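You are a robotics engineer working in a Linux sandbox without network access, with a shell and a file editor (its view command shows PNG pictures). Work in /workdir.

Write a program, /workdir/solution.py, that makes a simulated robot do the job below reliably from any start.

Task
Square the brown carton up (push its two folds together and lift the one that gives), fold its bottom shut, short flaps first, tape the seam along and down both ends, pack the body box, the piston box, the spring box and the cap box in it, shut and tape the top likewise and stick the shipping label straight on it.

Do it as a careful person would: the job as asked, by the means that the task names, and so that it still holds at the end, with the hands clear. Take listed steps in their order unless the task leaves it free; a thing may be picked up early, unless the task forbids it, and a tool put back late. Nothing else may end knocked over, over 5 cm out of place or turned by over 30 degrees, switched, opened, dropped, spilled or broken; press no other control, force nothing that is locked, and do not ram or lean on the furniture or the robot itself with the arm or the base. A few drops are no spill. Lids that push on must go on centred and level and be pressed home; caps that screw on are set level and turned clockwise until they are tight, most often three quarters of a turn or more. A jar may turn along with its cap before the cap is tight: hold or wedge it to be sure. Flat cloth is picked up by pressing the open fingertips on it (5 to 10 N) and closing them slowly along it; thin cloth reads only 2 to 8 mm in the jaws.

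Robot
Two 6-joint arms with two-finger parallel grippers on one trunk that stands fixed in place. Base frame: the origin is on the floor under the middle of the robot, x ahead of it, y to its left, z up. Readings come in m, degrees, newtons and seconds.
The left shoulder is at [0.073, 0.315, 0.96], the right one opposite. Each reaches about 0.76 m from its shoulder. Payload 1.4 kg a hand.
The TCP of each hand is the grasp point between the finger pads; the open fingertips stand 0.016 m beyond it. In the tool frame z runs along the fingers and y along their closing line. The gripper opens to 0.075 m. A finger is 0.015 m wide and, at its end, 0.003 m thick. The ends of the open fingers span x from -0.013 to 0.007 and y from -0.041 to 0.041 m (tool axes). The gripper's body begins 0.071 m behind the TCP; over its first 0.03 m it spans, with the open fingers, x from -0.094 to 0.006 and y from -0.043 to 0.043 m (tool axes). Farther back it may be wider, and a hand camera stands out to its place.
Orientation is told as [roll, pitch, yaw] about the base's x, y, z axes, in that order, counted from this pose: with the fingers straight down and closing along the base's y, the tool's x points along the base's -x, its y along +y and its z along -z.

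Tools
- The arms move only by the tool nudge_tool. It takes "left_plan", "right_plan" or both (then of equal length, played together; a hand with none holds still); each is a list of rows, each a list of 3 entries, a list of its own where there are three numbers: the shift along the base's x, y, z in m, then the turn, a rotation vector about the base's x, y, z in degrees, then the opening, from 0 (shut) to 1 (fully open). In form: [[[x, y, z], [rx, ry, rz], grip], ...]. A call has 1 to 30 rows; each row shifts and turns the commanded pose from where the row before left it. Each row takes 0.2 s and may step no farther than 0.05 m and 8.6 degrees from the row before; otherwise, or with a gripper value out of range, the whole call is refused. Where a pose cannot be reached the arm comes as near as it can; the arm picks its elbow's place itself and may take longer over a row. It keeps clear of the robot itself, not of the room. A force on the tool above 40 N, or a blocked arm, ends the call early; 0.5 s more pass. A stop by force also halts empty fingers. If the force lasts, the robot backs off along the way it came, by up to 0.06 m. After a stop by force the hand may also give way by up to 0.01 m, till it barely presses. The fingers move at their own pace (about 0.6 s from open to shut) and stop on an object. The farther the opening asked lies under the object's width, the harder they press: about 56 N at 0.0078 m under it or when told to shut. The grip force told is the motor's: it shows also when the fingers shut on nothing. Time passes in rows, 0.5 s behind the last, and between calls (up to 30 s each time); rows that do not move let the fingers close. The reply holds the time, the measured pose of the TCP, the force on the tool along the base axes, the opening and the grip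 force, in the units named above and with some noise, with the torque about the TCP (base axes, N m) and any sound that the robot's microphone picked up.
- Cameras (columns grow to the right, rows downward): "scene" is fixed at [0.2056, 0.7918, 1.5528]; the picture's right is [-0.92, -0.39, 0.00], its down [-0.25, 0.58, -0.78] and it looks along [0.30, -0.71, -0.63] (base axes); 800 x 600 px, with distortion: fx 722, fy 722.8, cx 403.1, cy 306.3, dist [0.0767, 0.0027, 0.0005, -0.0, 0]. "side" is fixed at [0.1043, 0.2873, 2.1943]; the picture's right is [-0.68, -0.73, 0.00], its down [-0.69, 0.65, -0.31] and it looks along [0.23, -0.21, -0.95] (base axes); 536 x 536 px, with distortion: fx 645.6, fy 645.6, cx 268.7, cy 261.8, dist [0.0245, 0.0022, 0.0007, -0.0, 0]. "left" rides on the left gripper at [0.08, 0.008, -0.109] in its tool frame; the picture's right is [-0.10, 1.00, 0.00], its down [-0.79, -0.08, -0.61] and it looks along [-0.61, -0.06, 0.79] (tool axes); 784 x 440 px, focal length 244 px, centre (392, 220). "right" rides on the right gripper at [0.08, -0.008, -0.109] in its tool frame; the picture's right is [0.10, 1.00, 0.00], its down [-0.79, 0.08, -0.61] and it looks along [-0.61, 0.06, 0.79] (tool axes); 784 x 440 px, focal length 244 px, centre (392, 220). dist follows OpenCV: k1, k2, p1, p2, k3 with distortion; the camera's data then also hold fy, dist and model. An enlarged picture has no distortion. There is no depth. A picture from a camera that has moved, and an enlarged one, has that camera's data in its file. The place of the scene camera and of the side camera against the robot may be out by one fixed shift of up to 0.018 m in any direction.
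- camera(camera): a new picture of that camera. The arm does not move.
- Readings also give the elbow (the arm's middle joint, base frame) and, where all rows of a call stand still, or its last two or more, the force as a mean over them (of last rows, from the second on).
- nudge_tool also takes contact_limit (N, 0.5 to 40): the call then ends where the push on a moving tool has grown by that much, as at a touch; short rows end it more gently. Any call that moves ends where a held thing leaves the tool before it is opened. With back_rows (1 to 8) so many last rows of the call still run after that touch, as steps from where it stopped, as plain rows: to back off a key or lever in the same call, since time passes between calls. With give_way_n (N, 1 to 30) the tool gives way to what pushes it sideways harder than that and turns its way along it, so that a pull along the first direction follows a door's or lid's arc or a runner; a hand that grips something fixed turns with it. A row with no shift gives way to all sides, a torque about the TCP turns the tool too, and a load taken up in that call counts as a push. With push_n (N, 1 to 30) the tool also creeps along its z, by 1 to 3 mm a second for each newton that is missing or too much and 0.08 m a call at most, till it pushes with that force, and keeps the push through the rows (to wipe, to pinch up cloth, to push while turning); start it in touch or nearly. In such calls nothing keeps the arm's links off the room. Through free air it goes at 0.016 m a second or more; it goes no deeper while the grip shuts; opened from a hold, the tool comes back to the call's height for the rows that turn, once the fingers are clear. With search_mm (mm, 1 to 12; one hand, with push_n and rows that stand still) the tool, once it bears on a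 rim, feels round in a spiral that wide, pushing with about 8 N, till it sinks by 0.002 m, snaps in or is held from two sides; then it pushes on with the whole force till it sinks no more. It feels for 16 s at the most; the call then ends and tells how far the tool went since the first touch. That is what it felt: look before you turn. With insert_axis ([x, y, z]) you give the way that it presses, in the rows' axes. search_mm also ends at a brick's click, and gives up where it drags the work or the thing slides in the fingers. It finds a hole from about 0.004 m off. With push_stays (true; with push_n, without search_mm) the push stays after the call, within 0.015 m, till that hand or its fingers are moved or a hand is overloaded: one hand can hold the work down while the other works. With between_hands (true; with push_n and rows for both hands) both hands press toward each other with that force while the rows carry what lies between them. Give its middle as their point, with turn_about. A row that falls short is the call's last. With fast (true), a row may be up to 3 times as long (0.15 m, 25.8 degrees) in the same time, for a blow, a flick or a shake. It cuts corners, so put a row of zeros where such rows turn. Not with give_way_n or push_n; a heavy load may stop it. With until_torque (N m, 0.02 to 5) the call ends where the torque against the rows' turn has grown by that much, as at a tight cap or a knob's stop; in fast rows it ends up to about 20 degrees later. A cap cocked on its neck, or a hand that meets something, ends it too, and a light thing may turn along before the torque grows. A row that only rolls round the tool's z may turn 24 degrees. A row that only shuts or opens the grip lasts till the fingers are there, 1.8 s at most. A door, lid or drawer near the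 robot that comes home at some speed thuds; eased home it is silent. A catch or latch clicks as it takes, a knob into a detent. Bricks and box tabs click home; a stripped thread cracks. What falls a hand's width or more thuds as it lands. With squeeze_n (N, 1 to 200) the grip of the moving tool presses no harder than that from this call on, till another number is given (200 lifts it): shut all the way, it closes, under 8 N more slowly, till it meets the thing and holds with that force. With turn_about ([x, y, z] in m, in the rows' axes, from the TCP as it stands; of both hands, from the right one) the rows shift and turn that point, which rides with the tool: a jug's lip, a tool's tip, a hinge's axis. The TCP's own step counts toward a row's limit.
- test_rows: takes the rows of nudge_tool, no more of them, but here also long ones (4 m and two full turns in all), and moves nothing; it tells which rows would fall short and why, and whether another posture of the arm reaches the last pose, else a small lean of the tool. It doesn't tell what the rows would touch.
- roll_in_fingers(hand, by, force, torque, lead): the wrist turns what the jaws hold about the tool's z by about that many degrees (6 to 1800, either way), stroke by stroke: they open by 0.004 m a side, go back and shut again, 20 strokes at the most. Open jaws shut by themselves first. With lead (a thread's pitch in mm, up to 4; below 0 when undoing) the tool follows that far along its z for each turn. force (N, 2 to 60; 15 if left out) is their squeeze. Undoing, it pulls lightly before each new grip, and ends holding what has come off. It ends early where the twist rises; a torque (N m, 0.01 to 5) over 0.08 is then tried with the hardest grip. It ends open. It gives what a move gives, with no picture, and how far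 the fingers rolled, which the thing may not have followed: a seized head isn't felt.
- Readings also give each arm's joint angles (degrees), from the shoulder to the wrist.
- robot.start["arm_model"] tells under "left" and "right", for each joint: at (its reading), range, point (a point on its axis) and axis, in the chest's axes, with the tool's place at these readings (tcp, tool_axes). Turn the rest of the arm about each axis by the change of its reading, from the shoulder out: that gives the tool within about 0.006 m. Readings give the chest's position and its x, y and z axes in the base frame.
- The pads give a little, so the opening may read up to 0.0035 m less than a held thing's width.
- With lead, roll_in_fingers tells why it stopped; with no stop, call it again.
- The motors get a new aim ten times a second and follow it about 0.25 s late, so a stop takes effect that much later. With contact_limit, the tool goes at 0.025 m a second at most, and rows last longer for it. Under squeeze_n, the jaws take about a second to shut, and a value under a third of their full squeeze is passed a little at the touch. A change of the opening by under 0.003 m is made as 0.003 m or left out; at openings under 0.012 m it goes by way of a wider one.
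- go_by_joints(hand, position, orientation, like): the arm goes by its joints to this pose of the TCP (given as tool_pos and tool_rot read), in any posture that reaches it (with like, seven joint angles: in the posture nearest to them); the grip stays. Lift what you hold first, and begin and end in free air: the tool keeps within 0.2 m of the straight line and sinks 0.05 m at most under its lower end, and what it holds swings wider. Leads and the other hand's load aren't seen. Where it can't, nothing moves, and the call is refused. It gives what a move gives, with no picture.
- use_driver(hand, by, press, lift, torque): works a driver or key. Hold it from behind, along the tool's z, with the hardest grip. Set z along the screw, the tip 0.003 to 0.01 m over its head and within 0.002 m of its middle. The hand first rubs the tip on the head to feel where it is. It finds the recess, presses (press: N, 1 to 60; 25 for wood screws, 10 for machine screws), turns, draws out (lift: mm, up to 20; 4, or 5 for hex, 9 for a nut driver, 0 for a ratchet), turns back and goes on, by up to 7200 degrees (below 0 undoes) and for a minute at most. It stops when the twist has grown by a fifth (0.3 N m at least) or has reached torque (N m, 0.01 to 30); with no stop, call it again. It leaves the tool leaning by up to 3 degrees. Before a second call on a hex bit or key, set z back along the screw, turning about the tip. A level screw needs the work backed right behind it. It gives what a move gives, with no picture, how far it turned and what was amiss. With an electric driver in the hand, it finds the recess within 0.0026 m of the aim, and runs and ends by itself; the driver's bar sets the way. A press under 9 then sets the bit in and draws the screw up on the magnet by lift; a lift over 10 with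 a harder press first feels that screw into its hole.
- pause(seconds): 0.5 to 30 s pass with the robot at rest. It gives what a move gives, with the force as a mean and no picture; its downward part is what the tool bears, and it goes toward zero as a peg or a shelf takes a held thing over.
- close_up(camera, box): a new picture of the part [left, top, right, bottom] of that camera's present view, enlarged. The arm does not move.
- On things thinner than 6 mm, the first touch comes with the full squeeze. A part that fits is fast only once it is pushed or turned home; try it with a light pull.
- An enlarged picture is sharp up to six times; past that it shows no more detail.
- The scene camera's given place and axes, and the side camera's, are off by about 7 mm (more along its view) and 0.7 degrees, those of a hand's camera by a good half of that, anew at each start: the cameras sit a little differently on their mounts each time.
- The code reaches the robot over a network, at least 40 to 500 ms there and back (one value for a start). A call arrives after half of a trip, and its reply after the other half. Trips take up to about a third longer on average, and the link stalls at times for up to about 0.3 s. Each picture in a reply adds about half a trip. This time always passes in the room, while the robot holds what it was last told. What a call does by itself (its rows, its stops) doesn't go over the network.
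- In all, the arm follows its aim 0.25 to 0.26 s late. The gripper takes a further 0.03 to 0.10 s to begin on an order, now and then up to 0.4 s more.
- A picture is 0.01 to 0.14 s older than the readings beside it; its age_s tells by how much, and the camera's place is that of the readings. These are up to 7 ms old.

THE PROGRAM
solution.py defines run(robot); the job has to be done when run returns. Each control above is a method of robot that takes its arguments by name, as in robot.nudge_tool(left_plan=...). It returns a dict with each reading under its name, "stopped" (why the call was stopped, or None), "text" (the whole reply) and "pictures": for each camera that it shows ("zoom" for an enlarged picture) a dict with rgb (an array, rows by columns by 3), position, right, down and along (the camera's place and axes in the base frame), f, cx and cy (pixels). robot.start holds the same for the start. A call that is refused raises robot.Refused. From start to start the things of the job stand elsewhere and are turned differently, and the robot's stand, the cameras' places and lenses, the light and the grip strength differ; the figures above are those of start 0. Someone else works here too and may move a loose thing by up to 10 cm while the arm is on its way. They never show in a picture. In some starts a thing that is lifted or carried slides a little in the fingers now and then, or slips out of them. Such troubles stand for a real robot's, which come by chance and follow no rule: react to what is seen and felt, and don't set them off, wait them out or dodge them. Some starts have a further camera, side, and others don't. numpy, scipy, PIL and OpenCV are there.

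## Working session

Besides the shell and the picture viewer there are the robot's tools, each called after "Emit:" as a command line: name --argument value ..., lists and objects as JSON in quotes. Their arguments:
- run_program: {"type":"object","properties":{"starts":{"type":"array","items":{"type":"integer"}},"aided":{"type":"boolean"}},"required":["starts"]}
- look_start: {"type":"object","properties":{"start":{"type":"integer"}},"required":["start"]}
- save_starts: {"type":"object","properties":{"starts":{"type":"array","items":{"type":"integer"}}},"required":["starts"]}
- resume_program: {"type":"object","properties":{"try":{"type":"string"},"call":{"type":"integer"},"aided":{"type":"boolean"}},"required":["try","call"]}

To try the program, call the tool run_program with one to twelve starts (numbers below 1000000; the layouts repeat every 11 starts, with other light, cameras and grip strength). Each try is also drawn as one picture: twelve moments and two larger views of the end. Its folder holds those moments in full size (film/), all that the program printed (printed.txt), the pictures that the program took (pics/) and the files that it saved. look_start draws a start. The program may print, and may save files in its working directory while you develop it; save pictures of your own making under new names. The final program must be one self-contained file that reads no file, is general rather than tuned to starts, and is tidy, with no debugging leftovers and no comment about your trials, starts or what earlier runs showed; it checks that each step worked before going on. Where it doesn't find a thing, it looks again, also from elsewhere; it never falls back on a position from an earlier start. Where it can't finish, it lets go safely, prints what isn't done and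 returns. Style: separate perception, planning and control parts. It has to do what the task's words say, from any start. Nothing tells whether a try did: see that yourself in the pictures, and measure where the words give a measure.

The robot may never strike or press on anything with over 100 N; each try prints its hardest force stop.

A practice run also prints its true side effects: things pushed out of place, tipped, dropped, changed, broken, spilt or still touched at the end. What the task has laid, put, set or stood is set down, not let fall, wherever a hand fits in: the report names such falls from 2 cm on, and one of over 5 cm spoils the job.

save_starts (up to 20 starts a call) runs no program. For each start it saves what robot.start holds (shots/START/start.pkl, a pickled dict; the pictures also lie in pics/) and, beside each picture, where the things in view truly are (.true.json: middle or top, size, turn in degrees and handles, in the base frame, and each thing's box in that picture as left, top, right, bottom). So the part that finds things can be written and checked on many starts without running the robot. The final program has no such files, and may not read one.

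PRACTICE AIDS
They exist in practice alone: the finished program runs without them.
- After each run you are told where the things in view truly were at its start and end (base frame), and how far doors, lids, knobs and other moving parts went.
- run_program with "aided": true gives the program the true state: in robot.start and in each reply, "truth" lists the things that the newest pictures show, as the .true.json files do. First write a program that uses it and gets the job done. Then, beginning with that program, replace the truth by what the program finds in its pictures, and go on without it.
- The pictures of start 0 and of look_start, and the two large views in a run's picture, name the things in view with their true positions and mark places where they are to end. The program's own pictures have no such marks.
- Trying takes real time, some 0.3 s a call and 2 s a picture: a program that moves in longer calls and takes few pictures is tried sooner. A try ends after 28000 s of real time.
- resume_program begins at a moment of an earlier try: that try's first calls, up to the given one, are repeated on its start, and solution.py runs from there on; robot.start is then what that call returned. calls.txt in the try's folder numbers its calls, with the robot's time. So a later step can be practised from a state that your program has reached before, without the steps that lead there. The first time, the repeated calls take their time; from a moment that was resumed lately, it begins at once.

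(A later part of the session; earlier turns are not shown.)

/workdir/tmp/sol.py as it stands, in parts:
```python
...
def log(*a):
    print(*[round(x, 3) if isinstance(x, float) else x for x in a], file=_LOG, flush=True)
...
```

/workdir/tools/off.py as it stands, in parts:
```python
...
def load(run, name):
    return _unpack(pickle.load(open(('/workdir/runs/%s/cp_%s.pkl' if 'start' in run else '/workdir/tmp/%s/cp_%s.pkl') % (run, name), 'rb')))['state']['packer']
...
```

View /workdir/runs/080_start86/film.png

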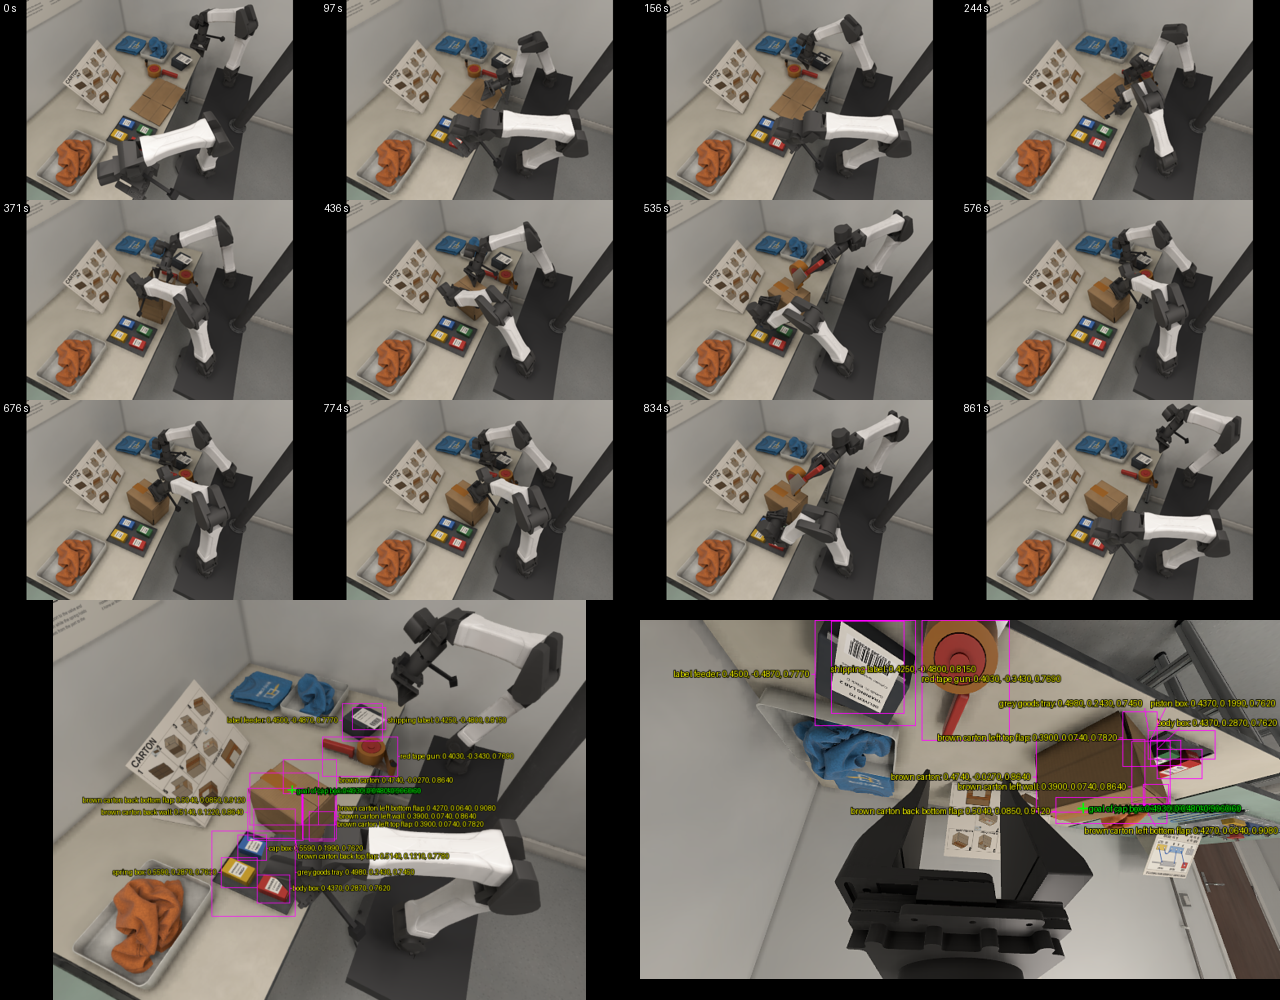

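```bash
cd /workdir && ls runs/080_start86/pics | grep -E "side|scene" | grep png | tail -32 | tr '\n' ' '; python3 - <<'EOF'
import cv2, json, numpy as np, glob
def crop(f, p, r=70, s=3):
    im = cv2.imread(f); j = json.load(open(f[:-4] + '.json'))
    P, R, D, A = (np.array(j[k]) for k in ('position', 'right', 'down', 'along'))
    v = np.array(p) - P; x = j['cx'] + j['f'] * (v @ R) / (v @ A); y = j['cy'] + j['f'] * (v @ D) / (v @ A)
    t = cv2.resize(cv2.getRectSubPix(im, (2 * r, 2 * r), (float(x), float(y))), (420, 420), interpolation=cv2.INTER_CUBIC)
    cv2.putText(t, f.split('/')[-1], (5, 20), 0, 0.6, (0, 0, 255), 2); return t
fs = sorted(glob.glob('runs/080_start86/pics/*_scene.png'))[-16:]
fs = fs[::2]
ts = [crop(f, (0.494, 0.047, 0.91), 100) for f in fs]
cv2.imwrite('tmp/a.png', np.vstack([np.hstack(ts[:4]), np.hstack(ts[4:8])]))
EOF
```

```text
370_side.png 371_scene.png 375_side.png 376_scene.png 381_side.png 382_scene.png 408_side.png 409_scene.png 418_side.png 419_scene.png 423_side.png 424_scene.png 428_side.png 429_scene.png 434_side.png 435_scene.png 461_side.png 462_scene.png 471_side.png 472_scene.png 476_side.png 477_scene.png 481_side.png 482_scene.png 487_side.png 488_scene.png 514_side.png 515_scene.png 524_side.png 525_scene.png 529_side.png 530_scene.png 
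```

View /workdir/tmp/a.png

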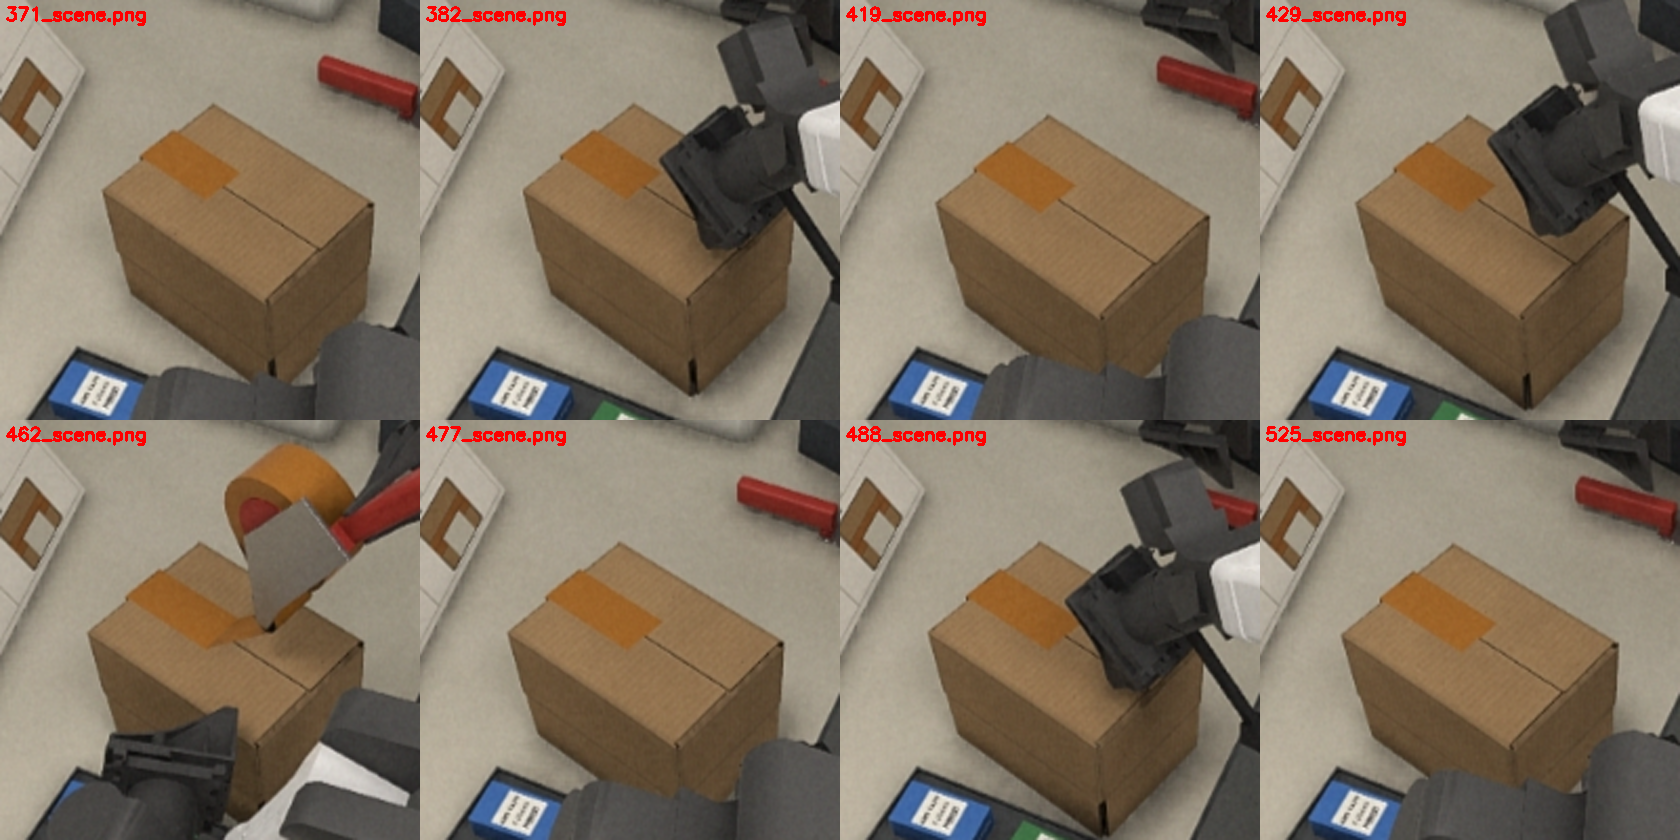

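View /workdir/tmp/ends.png

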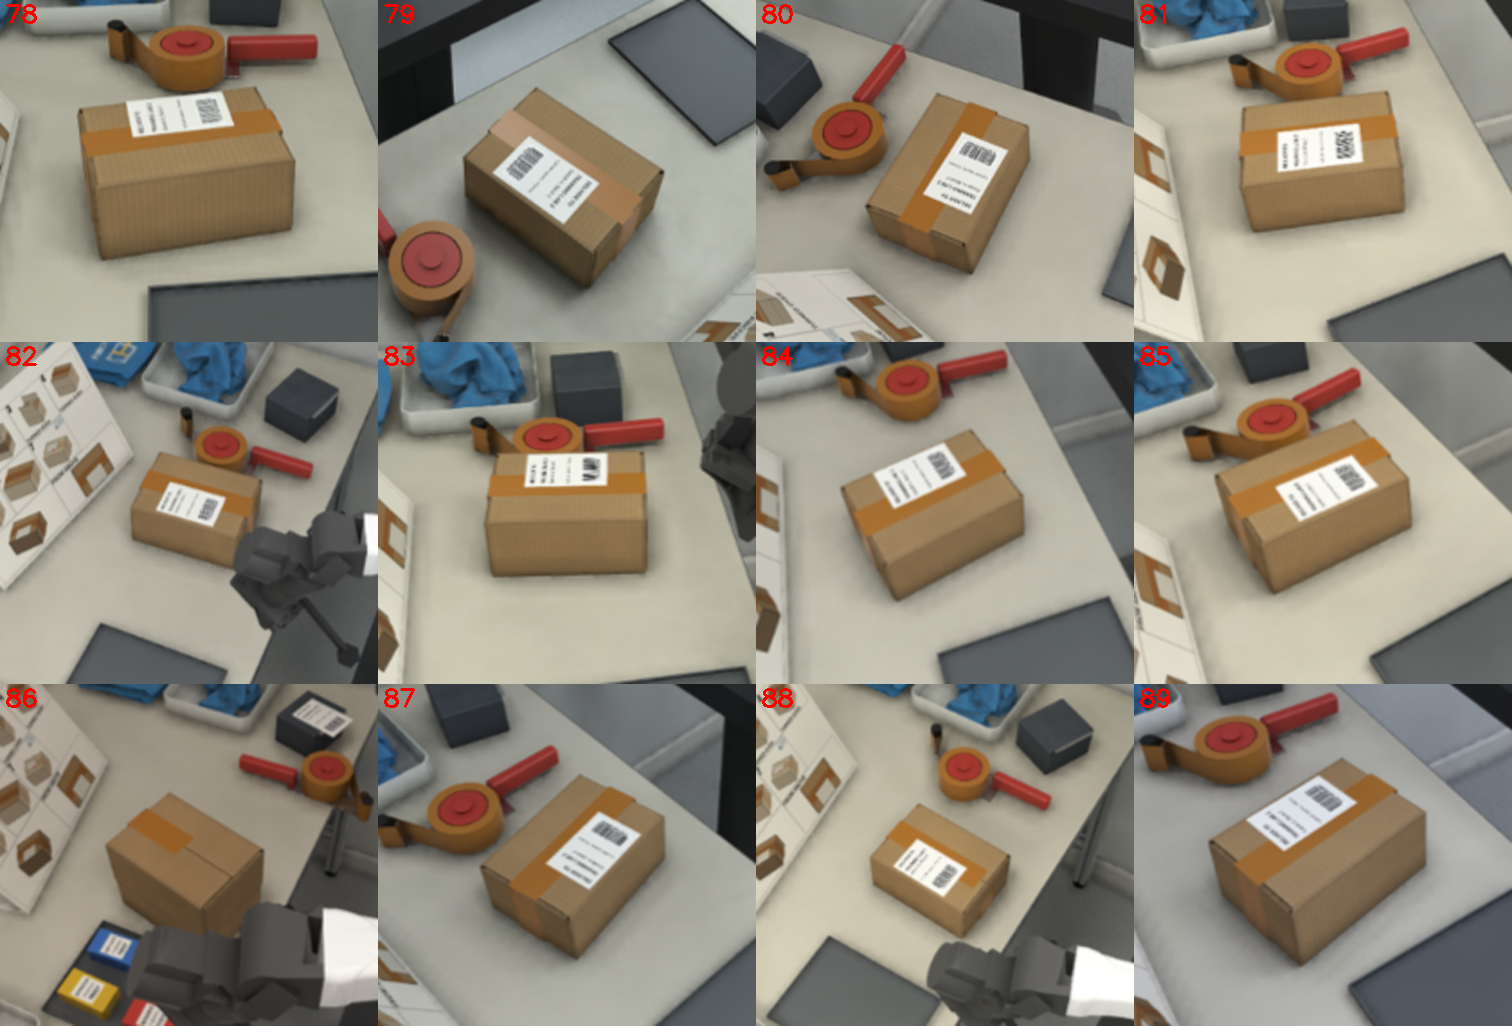

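```bash
cd /workdir; cat tools/t.sh; sed -n '/^class Taping/,/^class Label/p' src/plan.py
```

```text
#!/bin/bash
# t.sh run start from to : log lines between calls
awk -v a=$3 -v b=${4:-99999} '{ if ($1 ~ /^[0-9]+$/) n=$1; if (n>=a && n<=b) print }' /workdir/runs/$1_start$2/log.txt | sed 's/  */ /g; s/from prior/pr/; s/checkpoint//; s/\[ /[/g; s/-0 /0 /g; s/0\.0 0\.0/0 0/g' | cut -c1-${CUT:-170}
class Taping:
    """The roller goes up the far end, along the seam and down the near end, while the left hand holds the carton.

    Places are those of the roller's axle, in the axes of the rim."""

    END, TOP, DROP = LENGTH / 2 + CARD + 0.008, 0.009, 0.055
    BOUNDS = [(0, 14), (0, 40), (54, 70), (-0.05, 0.06)] + NATURAL

    def __init__(self, rim, grasp, first_tilt, middle_tilt, last_tilt, place, *turns):
        self.rim, self.grasp = Pose(rim.p, axes_zx(Z, -np.sign(rim.R[0, 0]) * rim.R[:, 0])), grasp
        self.tilts, self.shift = (first_tilt, middle_tilt, last_tilt), np.zeros(3)
        point = self.rim * vec(place, -WIDTH / 2 + 0.018, CARD / 2)
        self.steady, self.cost = pressing(point, natural('left', point, *turns), -Z), 2 * abs(place)

    def hand(self, place, height, tilt=None):
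        """At no tilt the gun's nose points down; with more, the handle leads."""
        tilt = np.interp(place, (-self.END, -0.04, self.END - 0.02), self.tilts) if tilt is None else tilt
        axes = self.rim.R @ np.column_stack([-Z, -X, Y]) @ rot(Z, tilt)
        return touching(self.rim * (vec(place, 0, height) + self.shift), axes, ROLLER) * self.grasp

    def shut_carton(self):
        half = (LENGTH / 2 + CARD, WIDTH / 2 + CARD, (self.rim.p[2] - TABLE_Z) / 2)
        return Box(self.rim * Pose(-half[2] * Z), half)

    def mark(self, clutter, seam_hold=None):
        room, gun = clutter.plus([self.shut_carton()]), hand_spheres(0.022, placed(self.grasp.inv(), GUN_SPHERES))
        early = [self.hand(-self.END - 0.022, -self.DROP), self.hand(-self.END - 0.022, 0.01), self.hand(-0.05, self.TOP)]
        late = [self.hand(place, self.TOP) for place in (-0.05, 0.02, self.END)] + [self.hand(self.END + 0.005, -self.DROP, tilt) for tilt in (None, 30)]
        marks = [ease(room, seam_hold, hand, {'left': SEAM_HAND, 'right': gun}, None) for hand in early]
        marks += [ease(room, right=early[0], shapes={'right': gun}, fingers=clutter)]
        return blend(marks + [ease(room, self.steady, hand, {'right': gun}, None) for hand in late] + [1.2]) - self.cost

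    @classmethod
    def plan(cls, world, grasp, seam_hold):
        rim, clutter = rim_of(world.carton)[0], Room(world.clutter(gun=False) + [TABLE])
        values, mark = best(lambda *values: cls(rim, grasp, *values).mark(clutter, seam_hold), cls.BOUNDS, enough=0.3)
        log('   plan tape', values.round(2), mark)  #DEV
        return cls(rim, grasp, *values), mark

    @classmethod
    def place(cls, world, grasp, end):
        """Where the carton is to stand, with this end up, for its long flaps and the tape: x, y and the seam's heading."""
        clutter, things = Room(world.clutter(gun=False) + [TABLE]), Room(world.clutter())
        at_gun = arm_spheres('right', inverse('right', world.gun * grasp)[0], hand_spheres(GUN_GRIP * FULL_OPENING))

        def score(x, y, seam, *values):
            carton = standing_pose(x, y, seam, end)
            plan = cls(rim_of(carton)[0], grasp, *values)
            farthest = plan.hand(-cls.END - 0.022, 0.01).shifted(0.012 * X)
            marks = [plan.mark(clutter), (inverse('right', farthest)[1] - 12) / 40, (Room([plan.shut_carton()]).gap(at_gun) - 0.015) / 0.04, 0.6]
            return blend(marks + resting_marks(world, things, carton)) - 0.003 * abs(seam - 160) - 0.5 * math.hypot(x - 0.46, y)

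        values, mark = best(score, [(0.42, 0.545), (-0.08, 0.16), (150, 175)] + cls.BOUNDS, enough=0.2)
        log('   plan tape place', values.round(2), mark)  #DEV
        return (*values[:3], end)


class Labelling:
```

```bash
cd /workdir && f=runs/076_start68/log.txt; n=$(grep -n "plan tap" $f | head -3); echo "$n" | cut -c1-200; k=$(grep -n "roller" $f | head -1 | cut -d: -f1); sed -n "$((k-3)),$((k+50))p" $f | cut -c1-260; sed -n '/^def trace/,/^def /p' src/dev.py
```

```text
237:   plan tape place [  0.47  -0.05 162.95  14.    33.    54.     0.06  80.   -27.1  -53.61] 0.118
328:   plan tape [ 12.75   5.84  54.     0.06  80.   -29.57 -70.65] 0.233
673:   plan tape place [  0.48  -0.03 150.    11.2   38.13  54.    -0.    67.78 -50.62 -61.9 ] -0.129
319 move t547 R 588 -87 1055 e 1 -2 -4/-0 1 -0 F 3 1 -3 w22 lag46
320 move t548 R 588 -85 1059 e 1 0 -1/-0 -0 0 F 4 0 -4 w22 lag47
321 move t549 R 577 -83 1063 e 1 -1 4/0 -1 -0 F 5 -1 -4 w22
        roller [-122.229   -0.975  -51.274] shift [0.    0.585 0.   ]
322 move t552 L 387 -28 925 e -2 4 -8/1 1 0 F -3 2 16 w28 | R 576 -83 1100 e 1 -0 0/0 -1 0 F 3 -2 -5 w22
   ! 322  ['heard: rip, rip']
        roller [-119.818   -0.147  -14.591] shift [0.    0.673 0.   ]
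323 move t553 L 385 -29 925 e -4 3 -8/1 1 -0 F -2 2 17 w28 g4:9+0,94 | R 578 -84 1098 e 0 -0 -1/-0 -1 -0 F -1 -1 -7 w22
        roller [-123.29     0.991  -15.881] shift [-2.818  0.078  0.   ]
324 move t556 R 563 -79 1128 e -0 -0 -2/-0 -0 0 F 3 -0 -4 w22 lag46
        roller [-97.786   0.388  13.2  ] shift [-2.818 -0.155  0.   ]
325 move t557 R 562 -78 1125 e -1 0 1/0 -0 -0 F 2 -0 0 w22
   ! 325  ['heard: rip']
        roller [-96.69   -1.024  10.277] shift [-2.818  0.46   0.   ]
326 move t559 R 538 -74 1124 e 4 -2 1/-0 -3 -0 F 2 -1 2 w22
   ! 326  ['heard: rip']
        roller [-66.343   1.105   9.604] shift [-2.818 -0.203  0.   ]
327 move t562 L 388 -29 928 e 3 -0 4/-0 -1 0 F -2 2 4 w28
328 move t567 L 429 32 913 e 1 -0 -8/0 2 0 F -0 -1 15 w0
329 move t571 R 441 -48 1120 e 1 -2 -1/-0 -1 -0 F 2 0 3 w22
   ! 329  ['heard: rip, rip']
        roller [-7.383  0.86   9.57 ] shift [-2.818 -0.719  0.604]
330 move t576 R 335 -21 1101 e -1 -2 0/0 -0 -0 F 1 1 2 w22
   ! 330  ['heard: rip, rip, rip']
        roller [47.629  2.232  9.934] shift [-2.818 -2.058  0.604]
331 move t580 R 251 1 1071 e -1 -4 1/0 -0 -0 F 1 -0 2 w22
   ! 331  ['heard: rip, rip, rip']
        roller [90.052  1.779 10.642] shift [-2.818 -3.126  0.604]
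332 move t581 R 253 3 1072 e -0 -2 2/0 -1 -0 F -1 -1 -3 w22
        roller [88.102 -1.365 12.755] shift [-2.818 -2.307  0.604]
333 move t585 R 214 13 1037 e -3 -1 -2/0 0 0 F 0 -0 -2 w22
        roller [126.421  -1.775 -21.375] shift [-2.818 -1.241  3.755]
334 move t586 R 216 13 1034 e -1 -2 -5/-0 0 -0 F -1 -1 -5 w22
335 move t587 R 219 12 1035 e 2 -2 -4/-1 0 -0 F -1 -1 -4 w22
336 move t588 R 218 14 1040 e 1 -1 0/-0 0 -0 F 0 -1 -4 w22 lag46
337 move t589 R 225 11 1044 e -0 0 4/0 -1 0 F -1 1 -4 w22
        roller [113.086  -3.527 -12.519] shift [-2.818  0.875  3.755]
338 move t592 L 427 31 913 e -1 -1 -8/0 2 -0 F 2 -1 15 w0 g4:13+0,85 | R 228 11 1025 e 2 2 4/0 -1 0 F -4 2 -5 w22
   ! 338  ['heard: rip']
        roller [110.649  -3.217 -31.192] shift [-3.914  2.805  3.755]
339 move t593 R 227 9 1009 e 1 2 3/0 -1 0 F -3 2 -3 w22
   ! 339  ['heard: rip']
        roller [110.392  -1.068 -46.233] shift [-3.914  3.446  3.755]
340 move t595 R 236 2 1018 e -1 -1 3/0 -0 0 F -0 1 -5 w22
        tilt 50 [111.324   3.281 -48.227]
341 move t597 R 245 -1 1029 e -1 -1 5/0 -1 0 F -1 -0 -5 w22
        tilt 46 [112.052   3.257 -45.227]
342 move t599 R 256 -4 1034 e -0 -2 2/-0 -0 -0 F -0 -0 -3 w22
        tilt 42 [113.978   5.211 -49.169]
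343 move t601 R 268 -6 1040 e 2 -1 1/-0 -0 -0 F 0 -0 -4 w22
   ! 343  ['heard: snap']
        tilt 38 [112.911   5.086 -49.839]
344 move t603 L 428 31 913 e 1 -1 -0/-1 1 -0 F -2 0 16 w0 g4:12+0,82 | R 268 -7 1038 e -0 -1 -2/-0 0 0 F -1 1 -5 w22 lag47*
345 move t605 R 233 5 1131 e -2 2 3/1 -0 0 F -0 -1 -6 w22
def trace(arms, ways):
    r = arms.reading
    f = lambda v, k=1: ' '.join('%.0f' % (k * x) for x in v)
    out = []
    for h, way in ways.items():
        P, W = arms.pose(h), forward(h, way[-1][0])
        out.append('%s %s e %s/%s F %s w%.0f' % (h[0].upper(), f(P.p, 1000), f(P.p - W.p, 1000), f(rotvec(P.R @ W.R.T)), f(r[h + '_force']), 1000 * r[h + '_width']))
        g = max([x for x in GIVE if x[0] == h], key=lambda x: np.abs(x[1] + 1.25 * x[2]).max(), default=None)
        if g and np.abs(g[1]).max() > 8: out[-1] += ' g%d:%.0f%+.0f,%.0f' % (np.abs(g[1] + 1.25 * g[2]).argmax() + 1, g[1][np.abs(g[1] + 1.25 * g[2]).argmax()], 1.25 * g[2][np.abs(g[1] + 1.25 * g[2]).argmax()], 1000 * g[3])
        if LAG[1].get(h, 0) > 0.045: out[-1] += ' lag%.0f%s' % (1000 * LAG[1][h], '*' * LAG[0])
        m = min(inverse(h, forward(h, q))[1] for q, _ in way)
        if m < 2: log('   !! margin', _N[0], h, round(m, 1), way[-1][0].round())
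    GIVE.clear()
    if not QUIET[0]: log(_N[0], sys._getframe(3).f_code.co_name[:8], 't%.0f' % r['clock'], ' | '.join(out))
    extra = [l[:150] for l in r['text'].split('\n') if l and not l.startswith(('left_', 'right_', 'chest', 'clock', 'left joints', 'right joints', 'stops so far'))]
    if extra or r['stopped']:
        log('   !! STOP' if r['stopped'] else '   !', _N[0], (r['stopped'] or '')[:110], extra)
    n = len(next(iter(ways.values())))
    c = min(clearance(*[arm_spheres(h, ways[h][i][0] if h in ways else arms.joints(h), arms.shape(h)) for h in SIDE]) for i in range(n))
    if WORLD and WORLD[0].edge and sys._getframe(3).f_code.co_name not in ('steer', 'bend', 'push', 'lift_fold', 'pinch', 'carry_by_flap', 'fold_long_flaps', 'fold_short_flaps'):
        room = WORLD[0].room()
        for h, way in ways.items():
            g = min(room.gap(arm_spheres(h, q, arms.shape(h))[7:FINGERS.start]) for q, _ in way[-1:] + way[::3])
            if g < 0: log('   !! body', _N[0], sys._getframe(3).f_code.co_name, h, round(g, 3))
    if c < 0.02: log('   !! arms', _N[0], round(c, 3))
def seen(arms, reply):
```

```bash
cd /workdir && ls -d runs/0[67]*_start* | sed 's/_start.*//' | uniq -c | tr '\n' ' '; cat > tmp/rips.py <<'EOF'
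import re, glob, collections, numpy as np
rows = []
for f in sorted(glob.glob('/workdir/runs/07[0-6]_start*/log.txt')):
    L = open(f).read().split('\n'); seq = []; rip = 0; F = None; plan = ''
    for l in L:
        if 'plan tape [' in l: plan = ' '.join(l.split('[')[1].split()[:3])
        m = re.match(r'\d+ move .*R (\S+) (\S+) (\S+) e (\S+) (\S+) (\S+)/(\S+) (\S+) (\S+) F (\S+) (\S+) (\S+) w', l)
        if m: F = m.groups()
        if 'heard' in l: rip += l.count('rip')
        m = re.match(r'\s+roller \[(.*?)\] shift \[(.*?)\]', l)
        if m:
            p = np.array(m.group(1).split(), float); s = np.array(m.group(2).split(), float)
            if -80 < p[0] < 105 and p[2] > 3: seq.append((p[0], p[2], rip, F[-1], s[2]))
            elif len(seq) > 3:
                rows.append((f.split('/')[3], plan, seq)); seq = []
            else: seq = []
            rip = 0
print(len(rows))
cnt = collections.Counter(tuple(r[2] for r in s[:4]) for _, _, s in rows); print(cnt.most_common())
for k in range(4):
    print(k, 'F', collections.Counter(int(s[k][3]) for _, _, s in rows).most_common(), 'x', np.percentile([s[k][0] for _, _, s in rows], [0, 10, 50, 90, 100]).round(), 'z', np.percentile([s[k][1] for _, _, s in rows], [0, 10, 50, 90, 100]).round(1))
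for n, p, s in rows:
    if min(r[2] for r in s[1:4]) < 2 or max(r[2] for r in s[1:4]) > 3: print(n, p, ' | '.join('%.0f z%.0f r%d F%s' % r[:4] for r in s[:4]))
EOF
python3 tmp/rips.py
```

```text
      1 runs/060       1 runs/061       1 runs/062       1 runs/063       1 runs/064       1 runs/065       1 runs/066      12 runs/067      11 runs/068      11 runs/069       6 runs/070      11 runs/071      11 runs/072      12 runs/073      12 runs/074      12 runs/075       6 runs/076       1 runs/077       1 runs/078       1 runs/079 83
[((1, 2, 3, 3), 35), ((1, 3, 3, 3), 11), ((1, 2, 3, 2), 10), ((2, 2, 3, 3), 6), ((2, 3, 3, 3), 5), ((1, 2, 2, 3), 3), ((2, 2, 3, 2), 3), ((1, 3, 3, 2), 2), ((1, 2, 0, 0), 2), ((2, 2, 2, 3), 2), ((1, 2, 2, 2), 1), ((2, 2, 2, 2), 1), ((2, 3, 2, 3), 1), ((1, 0, 0, 0), 1)]
0 F [(2, 36), (1, 29), (3, 11), (0, 5), (4, 1), (-1, 1)] x [-74. -68. -63. -59. -52.] z [ 6.9  7.8 10.4 12.5 15.8]
1 F [(2, 40), (1, 24), (0, 11), (3, 5), (-1, 3)] x [-16. -11.  -6.  -1.   3.] z [ 6.4  7.7 10.4 12.5 15. ]
2 F [(1, 34), (0, 22), (2, 19), (-1, 6), (3, 1), (-2, 1)] x [37. 43. 48. 51. 59.] z [ 6.1  7.6 10.4 13.1 14.4]
3 F [(1, 41), (2, 28), (0, 12), (3, 2)] x [ 81.  87.  90.  94. 103.] z [ 5.6  7.3  9.9 13.  14.3]
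072_start53 11.98 12.32 55.23 -63 z13 r1 F1 | -5 z13 r2 F0 | 46 z13 r0 F1 | 89 z13 r0 F2
073_start65 6.86 0. 54.19 -69 z10 r1 F3 | -13 z12 r2 F-1 | 41 z13 r0 F-1 | 84 z13 r0 F-0
073_start65 14. 13.48 54. -59 z8 r1 F-0 | -8 z9 r0 F-1 | 41 z11 r0 F-2 | 86 z10 r0 F0
```

```bash
cd /workdir && for r in 072_start53 073_start65; do f=runs/$r/log.txt; echo == $r; python3 - $f <<'EOF'
import sys, re
L = open(sys.argv[1]).read().split('\n')
idx = [i for i, l in enumerate(L) if re.match(r'\s+roller \[\s*(4\d|3\d|5\d)\.', l) and 'heard' not in L[i - 1]]
for i in idx:
    print('--'); print('\n'.join(re.sub(r'\s+', ' ', l)[:170] for l in L[i - 14:i + 16]))
EOF
done; python3 - <<'EOF'
import re, glob, numpy as np
v = []
for f in glob.glob('/workdir/runs/07[0-6]_start*/log.txt'):
    for l in open(f):
        if 'plan tape [' in l: v.append([float(x) for x in l.split('[')[1].split()[:4]])
v = np.array(v); print(len(v)); print(np.percentile(v, [0, 10, 25, 50, 75, 90, 100], axis=0).round(2))
EOF
```

```text
== 072_start53
--
314 move t560 R 581 -24 1130 e -1 1 1/0 0 0 F 1 0 -4 w22 lag49*
 roller [-97.003 -3.539 15.874] shift [-3.516 -0.687 0. ]
315 move t562 R 579 -26 1129 e -1 1 6/0 -0 -0 F 1 0 -0 w22
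 ! 315 ['heard: rip']
 roller [-96.238 -2.316 14.745] shift [-3.516 0.702 0. ]
316 move t564 R 540 -18 1126 e 3 -3 3/-0 -2 -1 F 1 0 1 w22
 ! 316 ['heard: rip']
 roller [-63.221 0.927 12.575] shift [-3.516 0.146 0. ]
317 move t567 L 418 28 928 e 3 0 3/-0 -1 0 F -2 2 6 w28 g4:9+0,85
318 move t572 L 453 90 916 e -2 2 -5/0 2 -0 F -1 0 16 w0
319 move t576 R 447 9 1120 e -1 -4 -0/0 -0 -1 F 1 -1 0 w22
 ! 319 ['heard: rip, rip']
 roller [-5.11 3.843 12.846] shift [-3.516 -2.16 3.575]
320 move t581 R 352 39 1100 e -1 -5 1/0 0 -0 F 1 1 1 w22
 roller [46.329 2.607 13.171] shift [-3.516 -3.723 3.575]
321 move t585 R 275 63 1071 e -1 -7 1/1 0 -0 F 0 0 2 w22
 ! 321 ['heard: snap']
 roller [89.108 2.28 12.954] shift [-3.516 -5.091 3.575]
322 move t586 R 276 65 1071 e 0 -6 2/1 -0 -1 F -0 0 -3 w22
 roller [87.443 -0.605 14.838] shift [-3.516 -4.728 3.575]
323 move t590 R 240 77 1039 e -1 -4 1/1 1 0 F 1 -0 -3 w22
 roller [124.266 -2.784 -17.334] shift [-3.516 -3.058 5.838]
324 move t591 R 240 79 1032 e -1 -2 -5/-0 1 -0 F 0 -1 -5 w22
325 move t593 R 240 79 1035 e -1 -2 -2/-0 0 0 F 0 -0 -4 w22 lag52*
326 move t594 R 240 82 1038 e -1 1 0/-0 -0 0 F -1 -1 -4 w22
327 move t595 R 248 78 1042 e -1 1 4/0 -1 0 F -2 2 -4 w22 lag46*
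 roller [113.452 -5.485 -10.341] shift [-3.516 0.233 5.838]
328 move t597 L 453 90 916 e -3 2 -5/0 2 -0 F 2 -0 16 w0 g4:10+0,66 | R 254 72 1024 e 6 -1 5/-1 -2 -1 F -3 0 -3 w22
 ! 328 ['heard: rip']
 roller [102.421 2.301 -23.88 ] shift [-3.548 -1.148 5.838]
== 073_start65
--
394 move t781 R 601 -19 1133 e -2 -1 4/0 0 -0 F -0 -1 -4 w22
395 move t782 R 602 -18 1129 e -0 -0 1/-0 0 0 F -3 -0 -4 w22
396 move t784 R 601 -17 1125 e -0 0 2/0 0 -0 F 2 0 -1 w22
 ! 396 ['heard: rip']
 roller [-100.212 1.441 11.408] shift [-8.889 0.22 0. ]
397 move t786 R 579 -7 1123 e 5 -1 2/0 -2 -1 F 2 1 3 w22
 ! 397 ['heard: rip']
 roller [-69.127 -3.01 10.223] shift [-8.889 2.026 0. ]
398 move t789 L 416 56 932 e 2 -1 3/-0 -1 1 F -2 1 6 w28 g4:9+0,84
399 move t794 L 450 115 920 e -0 -0 -1/-0 1 0 F -1 -1 17 w0
400 move t799 R 480 26 1125 e 4 0 2/0 -0 -0 F 2 1 -1 w22
 ! 400 ['heard: rip, rip']
 roller [-12.81 -0.438 11.794] shift [-8.889 2.289 1.223]
401 move t804 R 367 66 1108 e 1 2 3/0 -0 -0 F 1 0 -1 w22
 roller [41.255 -0.725 13.362] shift [-8.889 2.724 1.223]
402 move t809 R 279 96 1075 e 1 2 3/1 0 -0 F 0 0 -0 w22
 ! 402 ['heard: snap']
 roller [84.435 -1.066 12.71 ] shift [-8.889 3.364 1.223]
403 move t810 R 279 96 1076 e 1 3 4/1 -0 -0 F 0 1 -4 w22
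 roller [84.079 -1.347 14.411] shift [-8.889 4.172 1.223]
404 move t814 R 241 109 1044 e -1 5 3/0 1 0 F 1 0 -2 w22
 roller [121.786 -0.672 -15.687] shift [-8.889 4.575 5.411]
405 move t816 R 242 105 1041 e -1 -0 -0/1 0 0 F 0 0 -6 w22 lag45*
406 move t818 R 243 104 1040 e -0 -1 -1/0 -0 -0 F 0 1 -4 w22 lag46*
407 move t820 R 249 103 1039 e -3 1 -2/-0 -0 1 F -1 0 -4 w22 lag47*
 ! 407 ['heard: rip']
 roller [110.316 3.411 -18.115] shift [-8.889 2.529 5.411]
408 move t822 L 450 116 920 e -1 0 -1/-0 2 0 F 1 -2 16 w0 g4:8+0,57 | R 252 104 1024 e 3 -0 1/0 -1 -0 F -3 2 -4 w22
 ! 408 ['heard: rip']
 roller [105.006 1.75 -31.05 ] shift [-6.684 1.478 5.411]
140
[[ 1.120e+00  0.000e+00  5.400e+01 -1.000e-02]
 [ 8.510e+00  0.000e+00  5.400e+01 -1.000e-02]
 [ 1.047e+01  1.200e+00  5.400e+01 -0.000e+00]
 [ 1.328e+01  5.350e+00  5.400e+01  6.000e-02]
 [ 1.400e+01  9.750e+00  5.403e+01  6.000e-02]
 [ 1.400e+01  1.374e+01  5.640e+01  6.000e-02]
 [ 1.400e+01  2.632e+01  6.218e+01  6.000e-02]]
```

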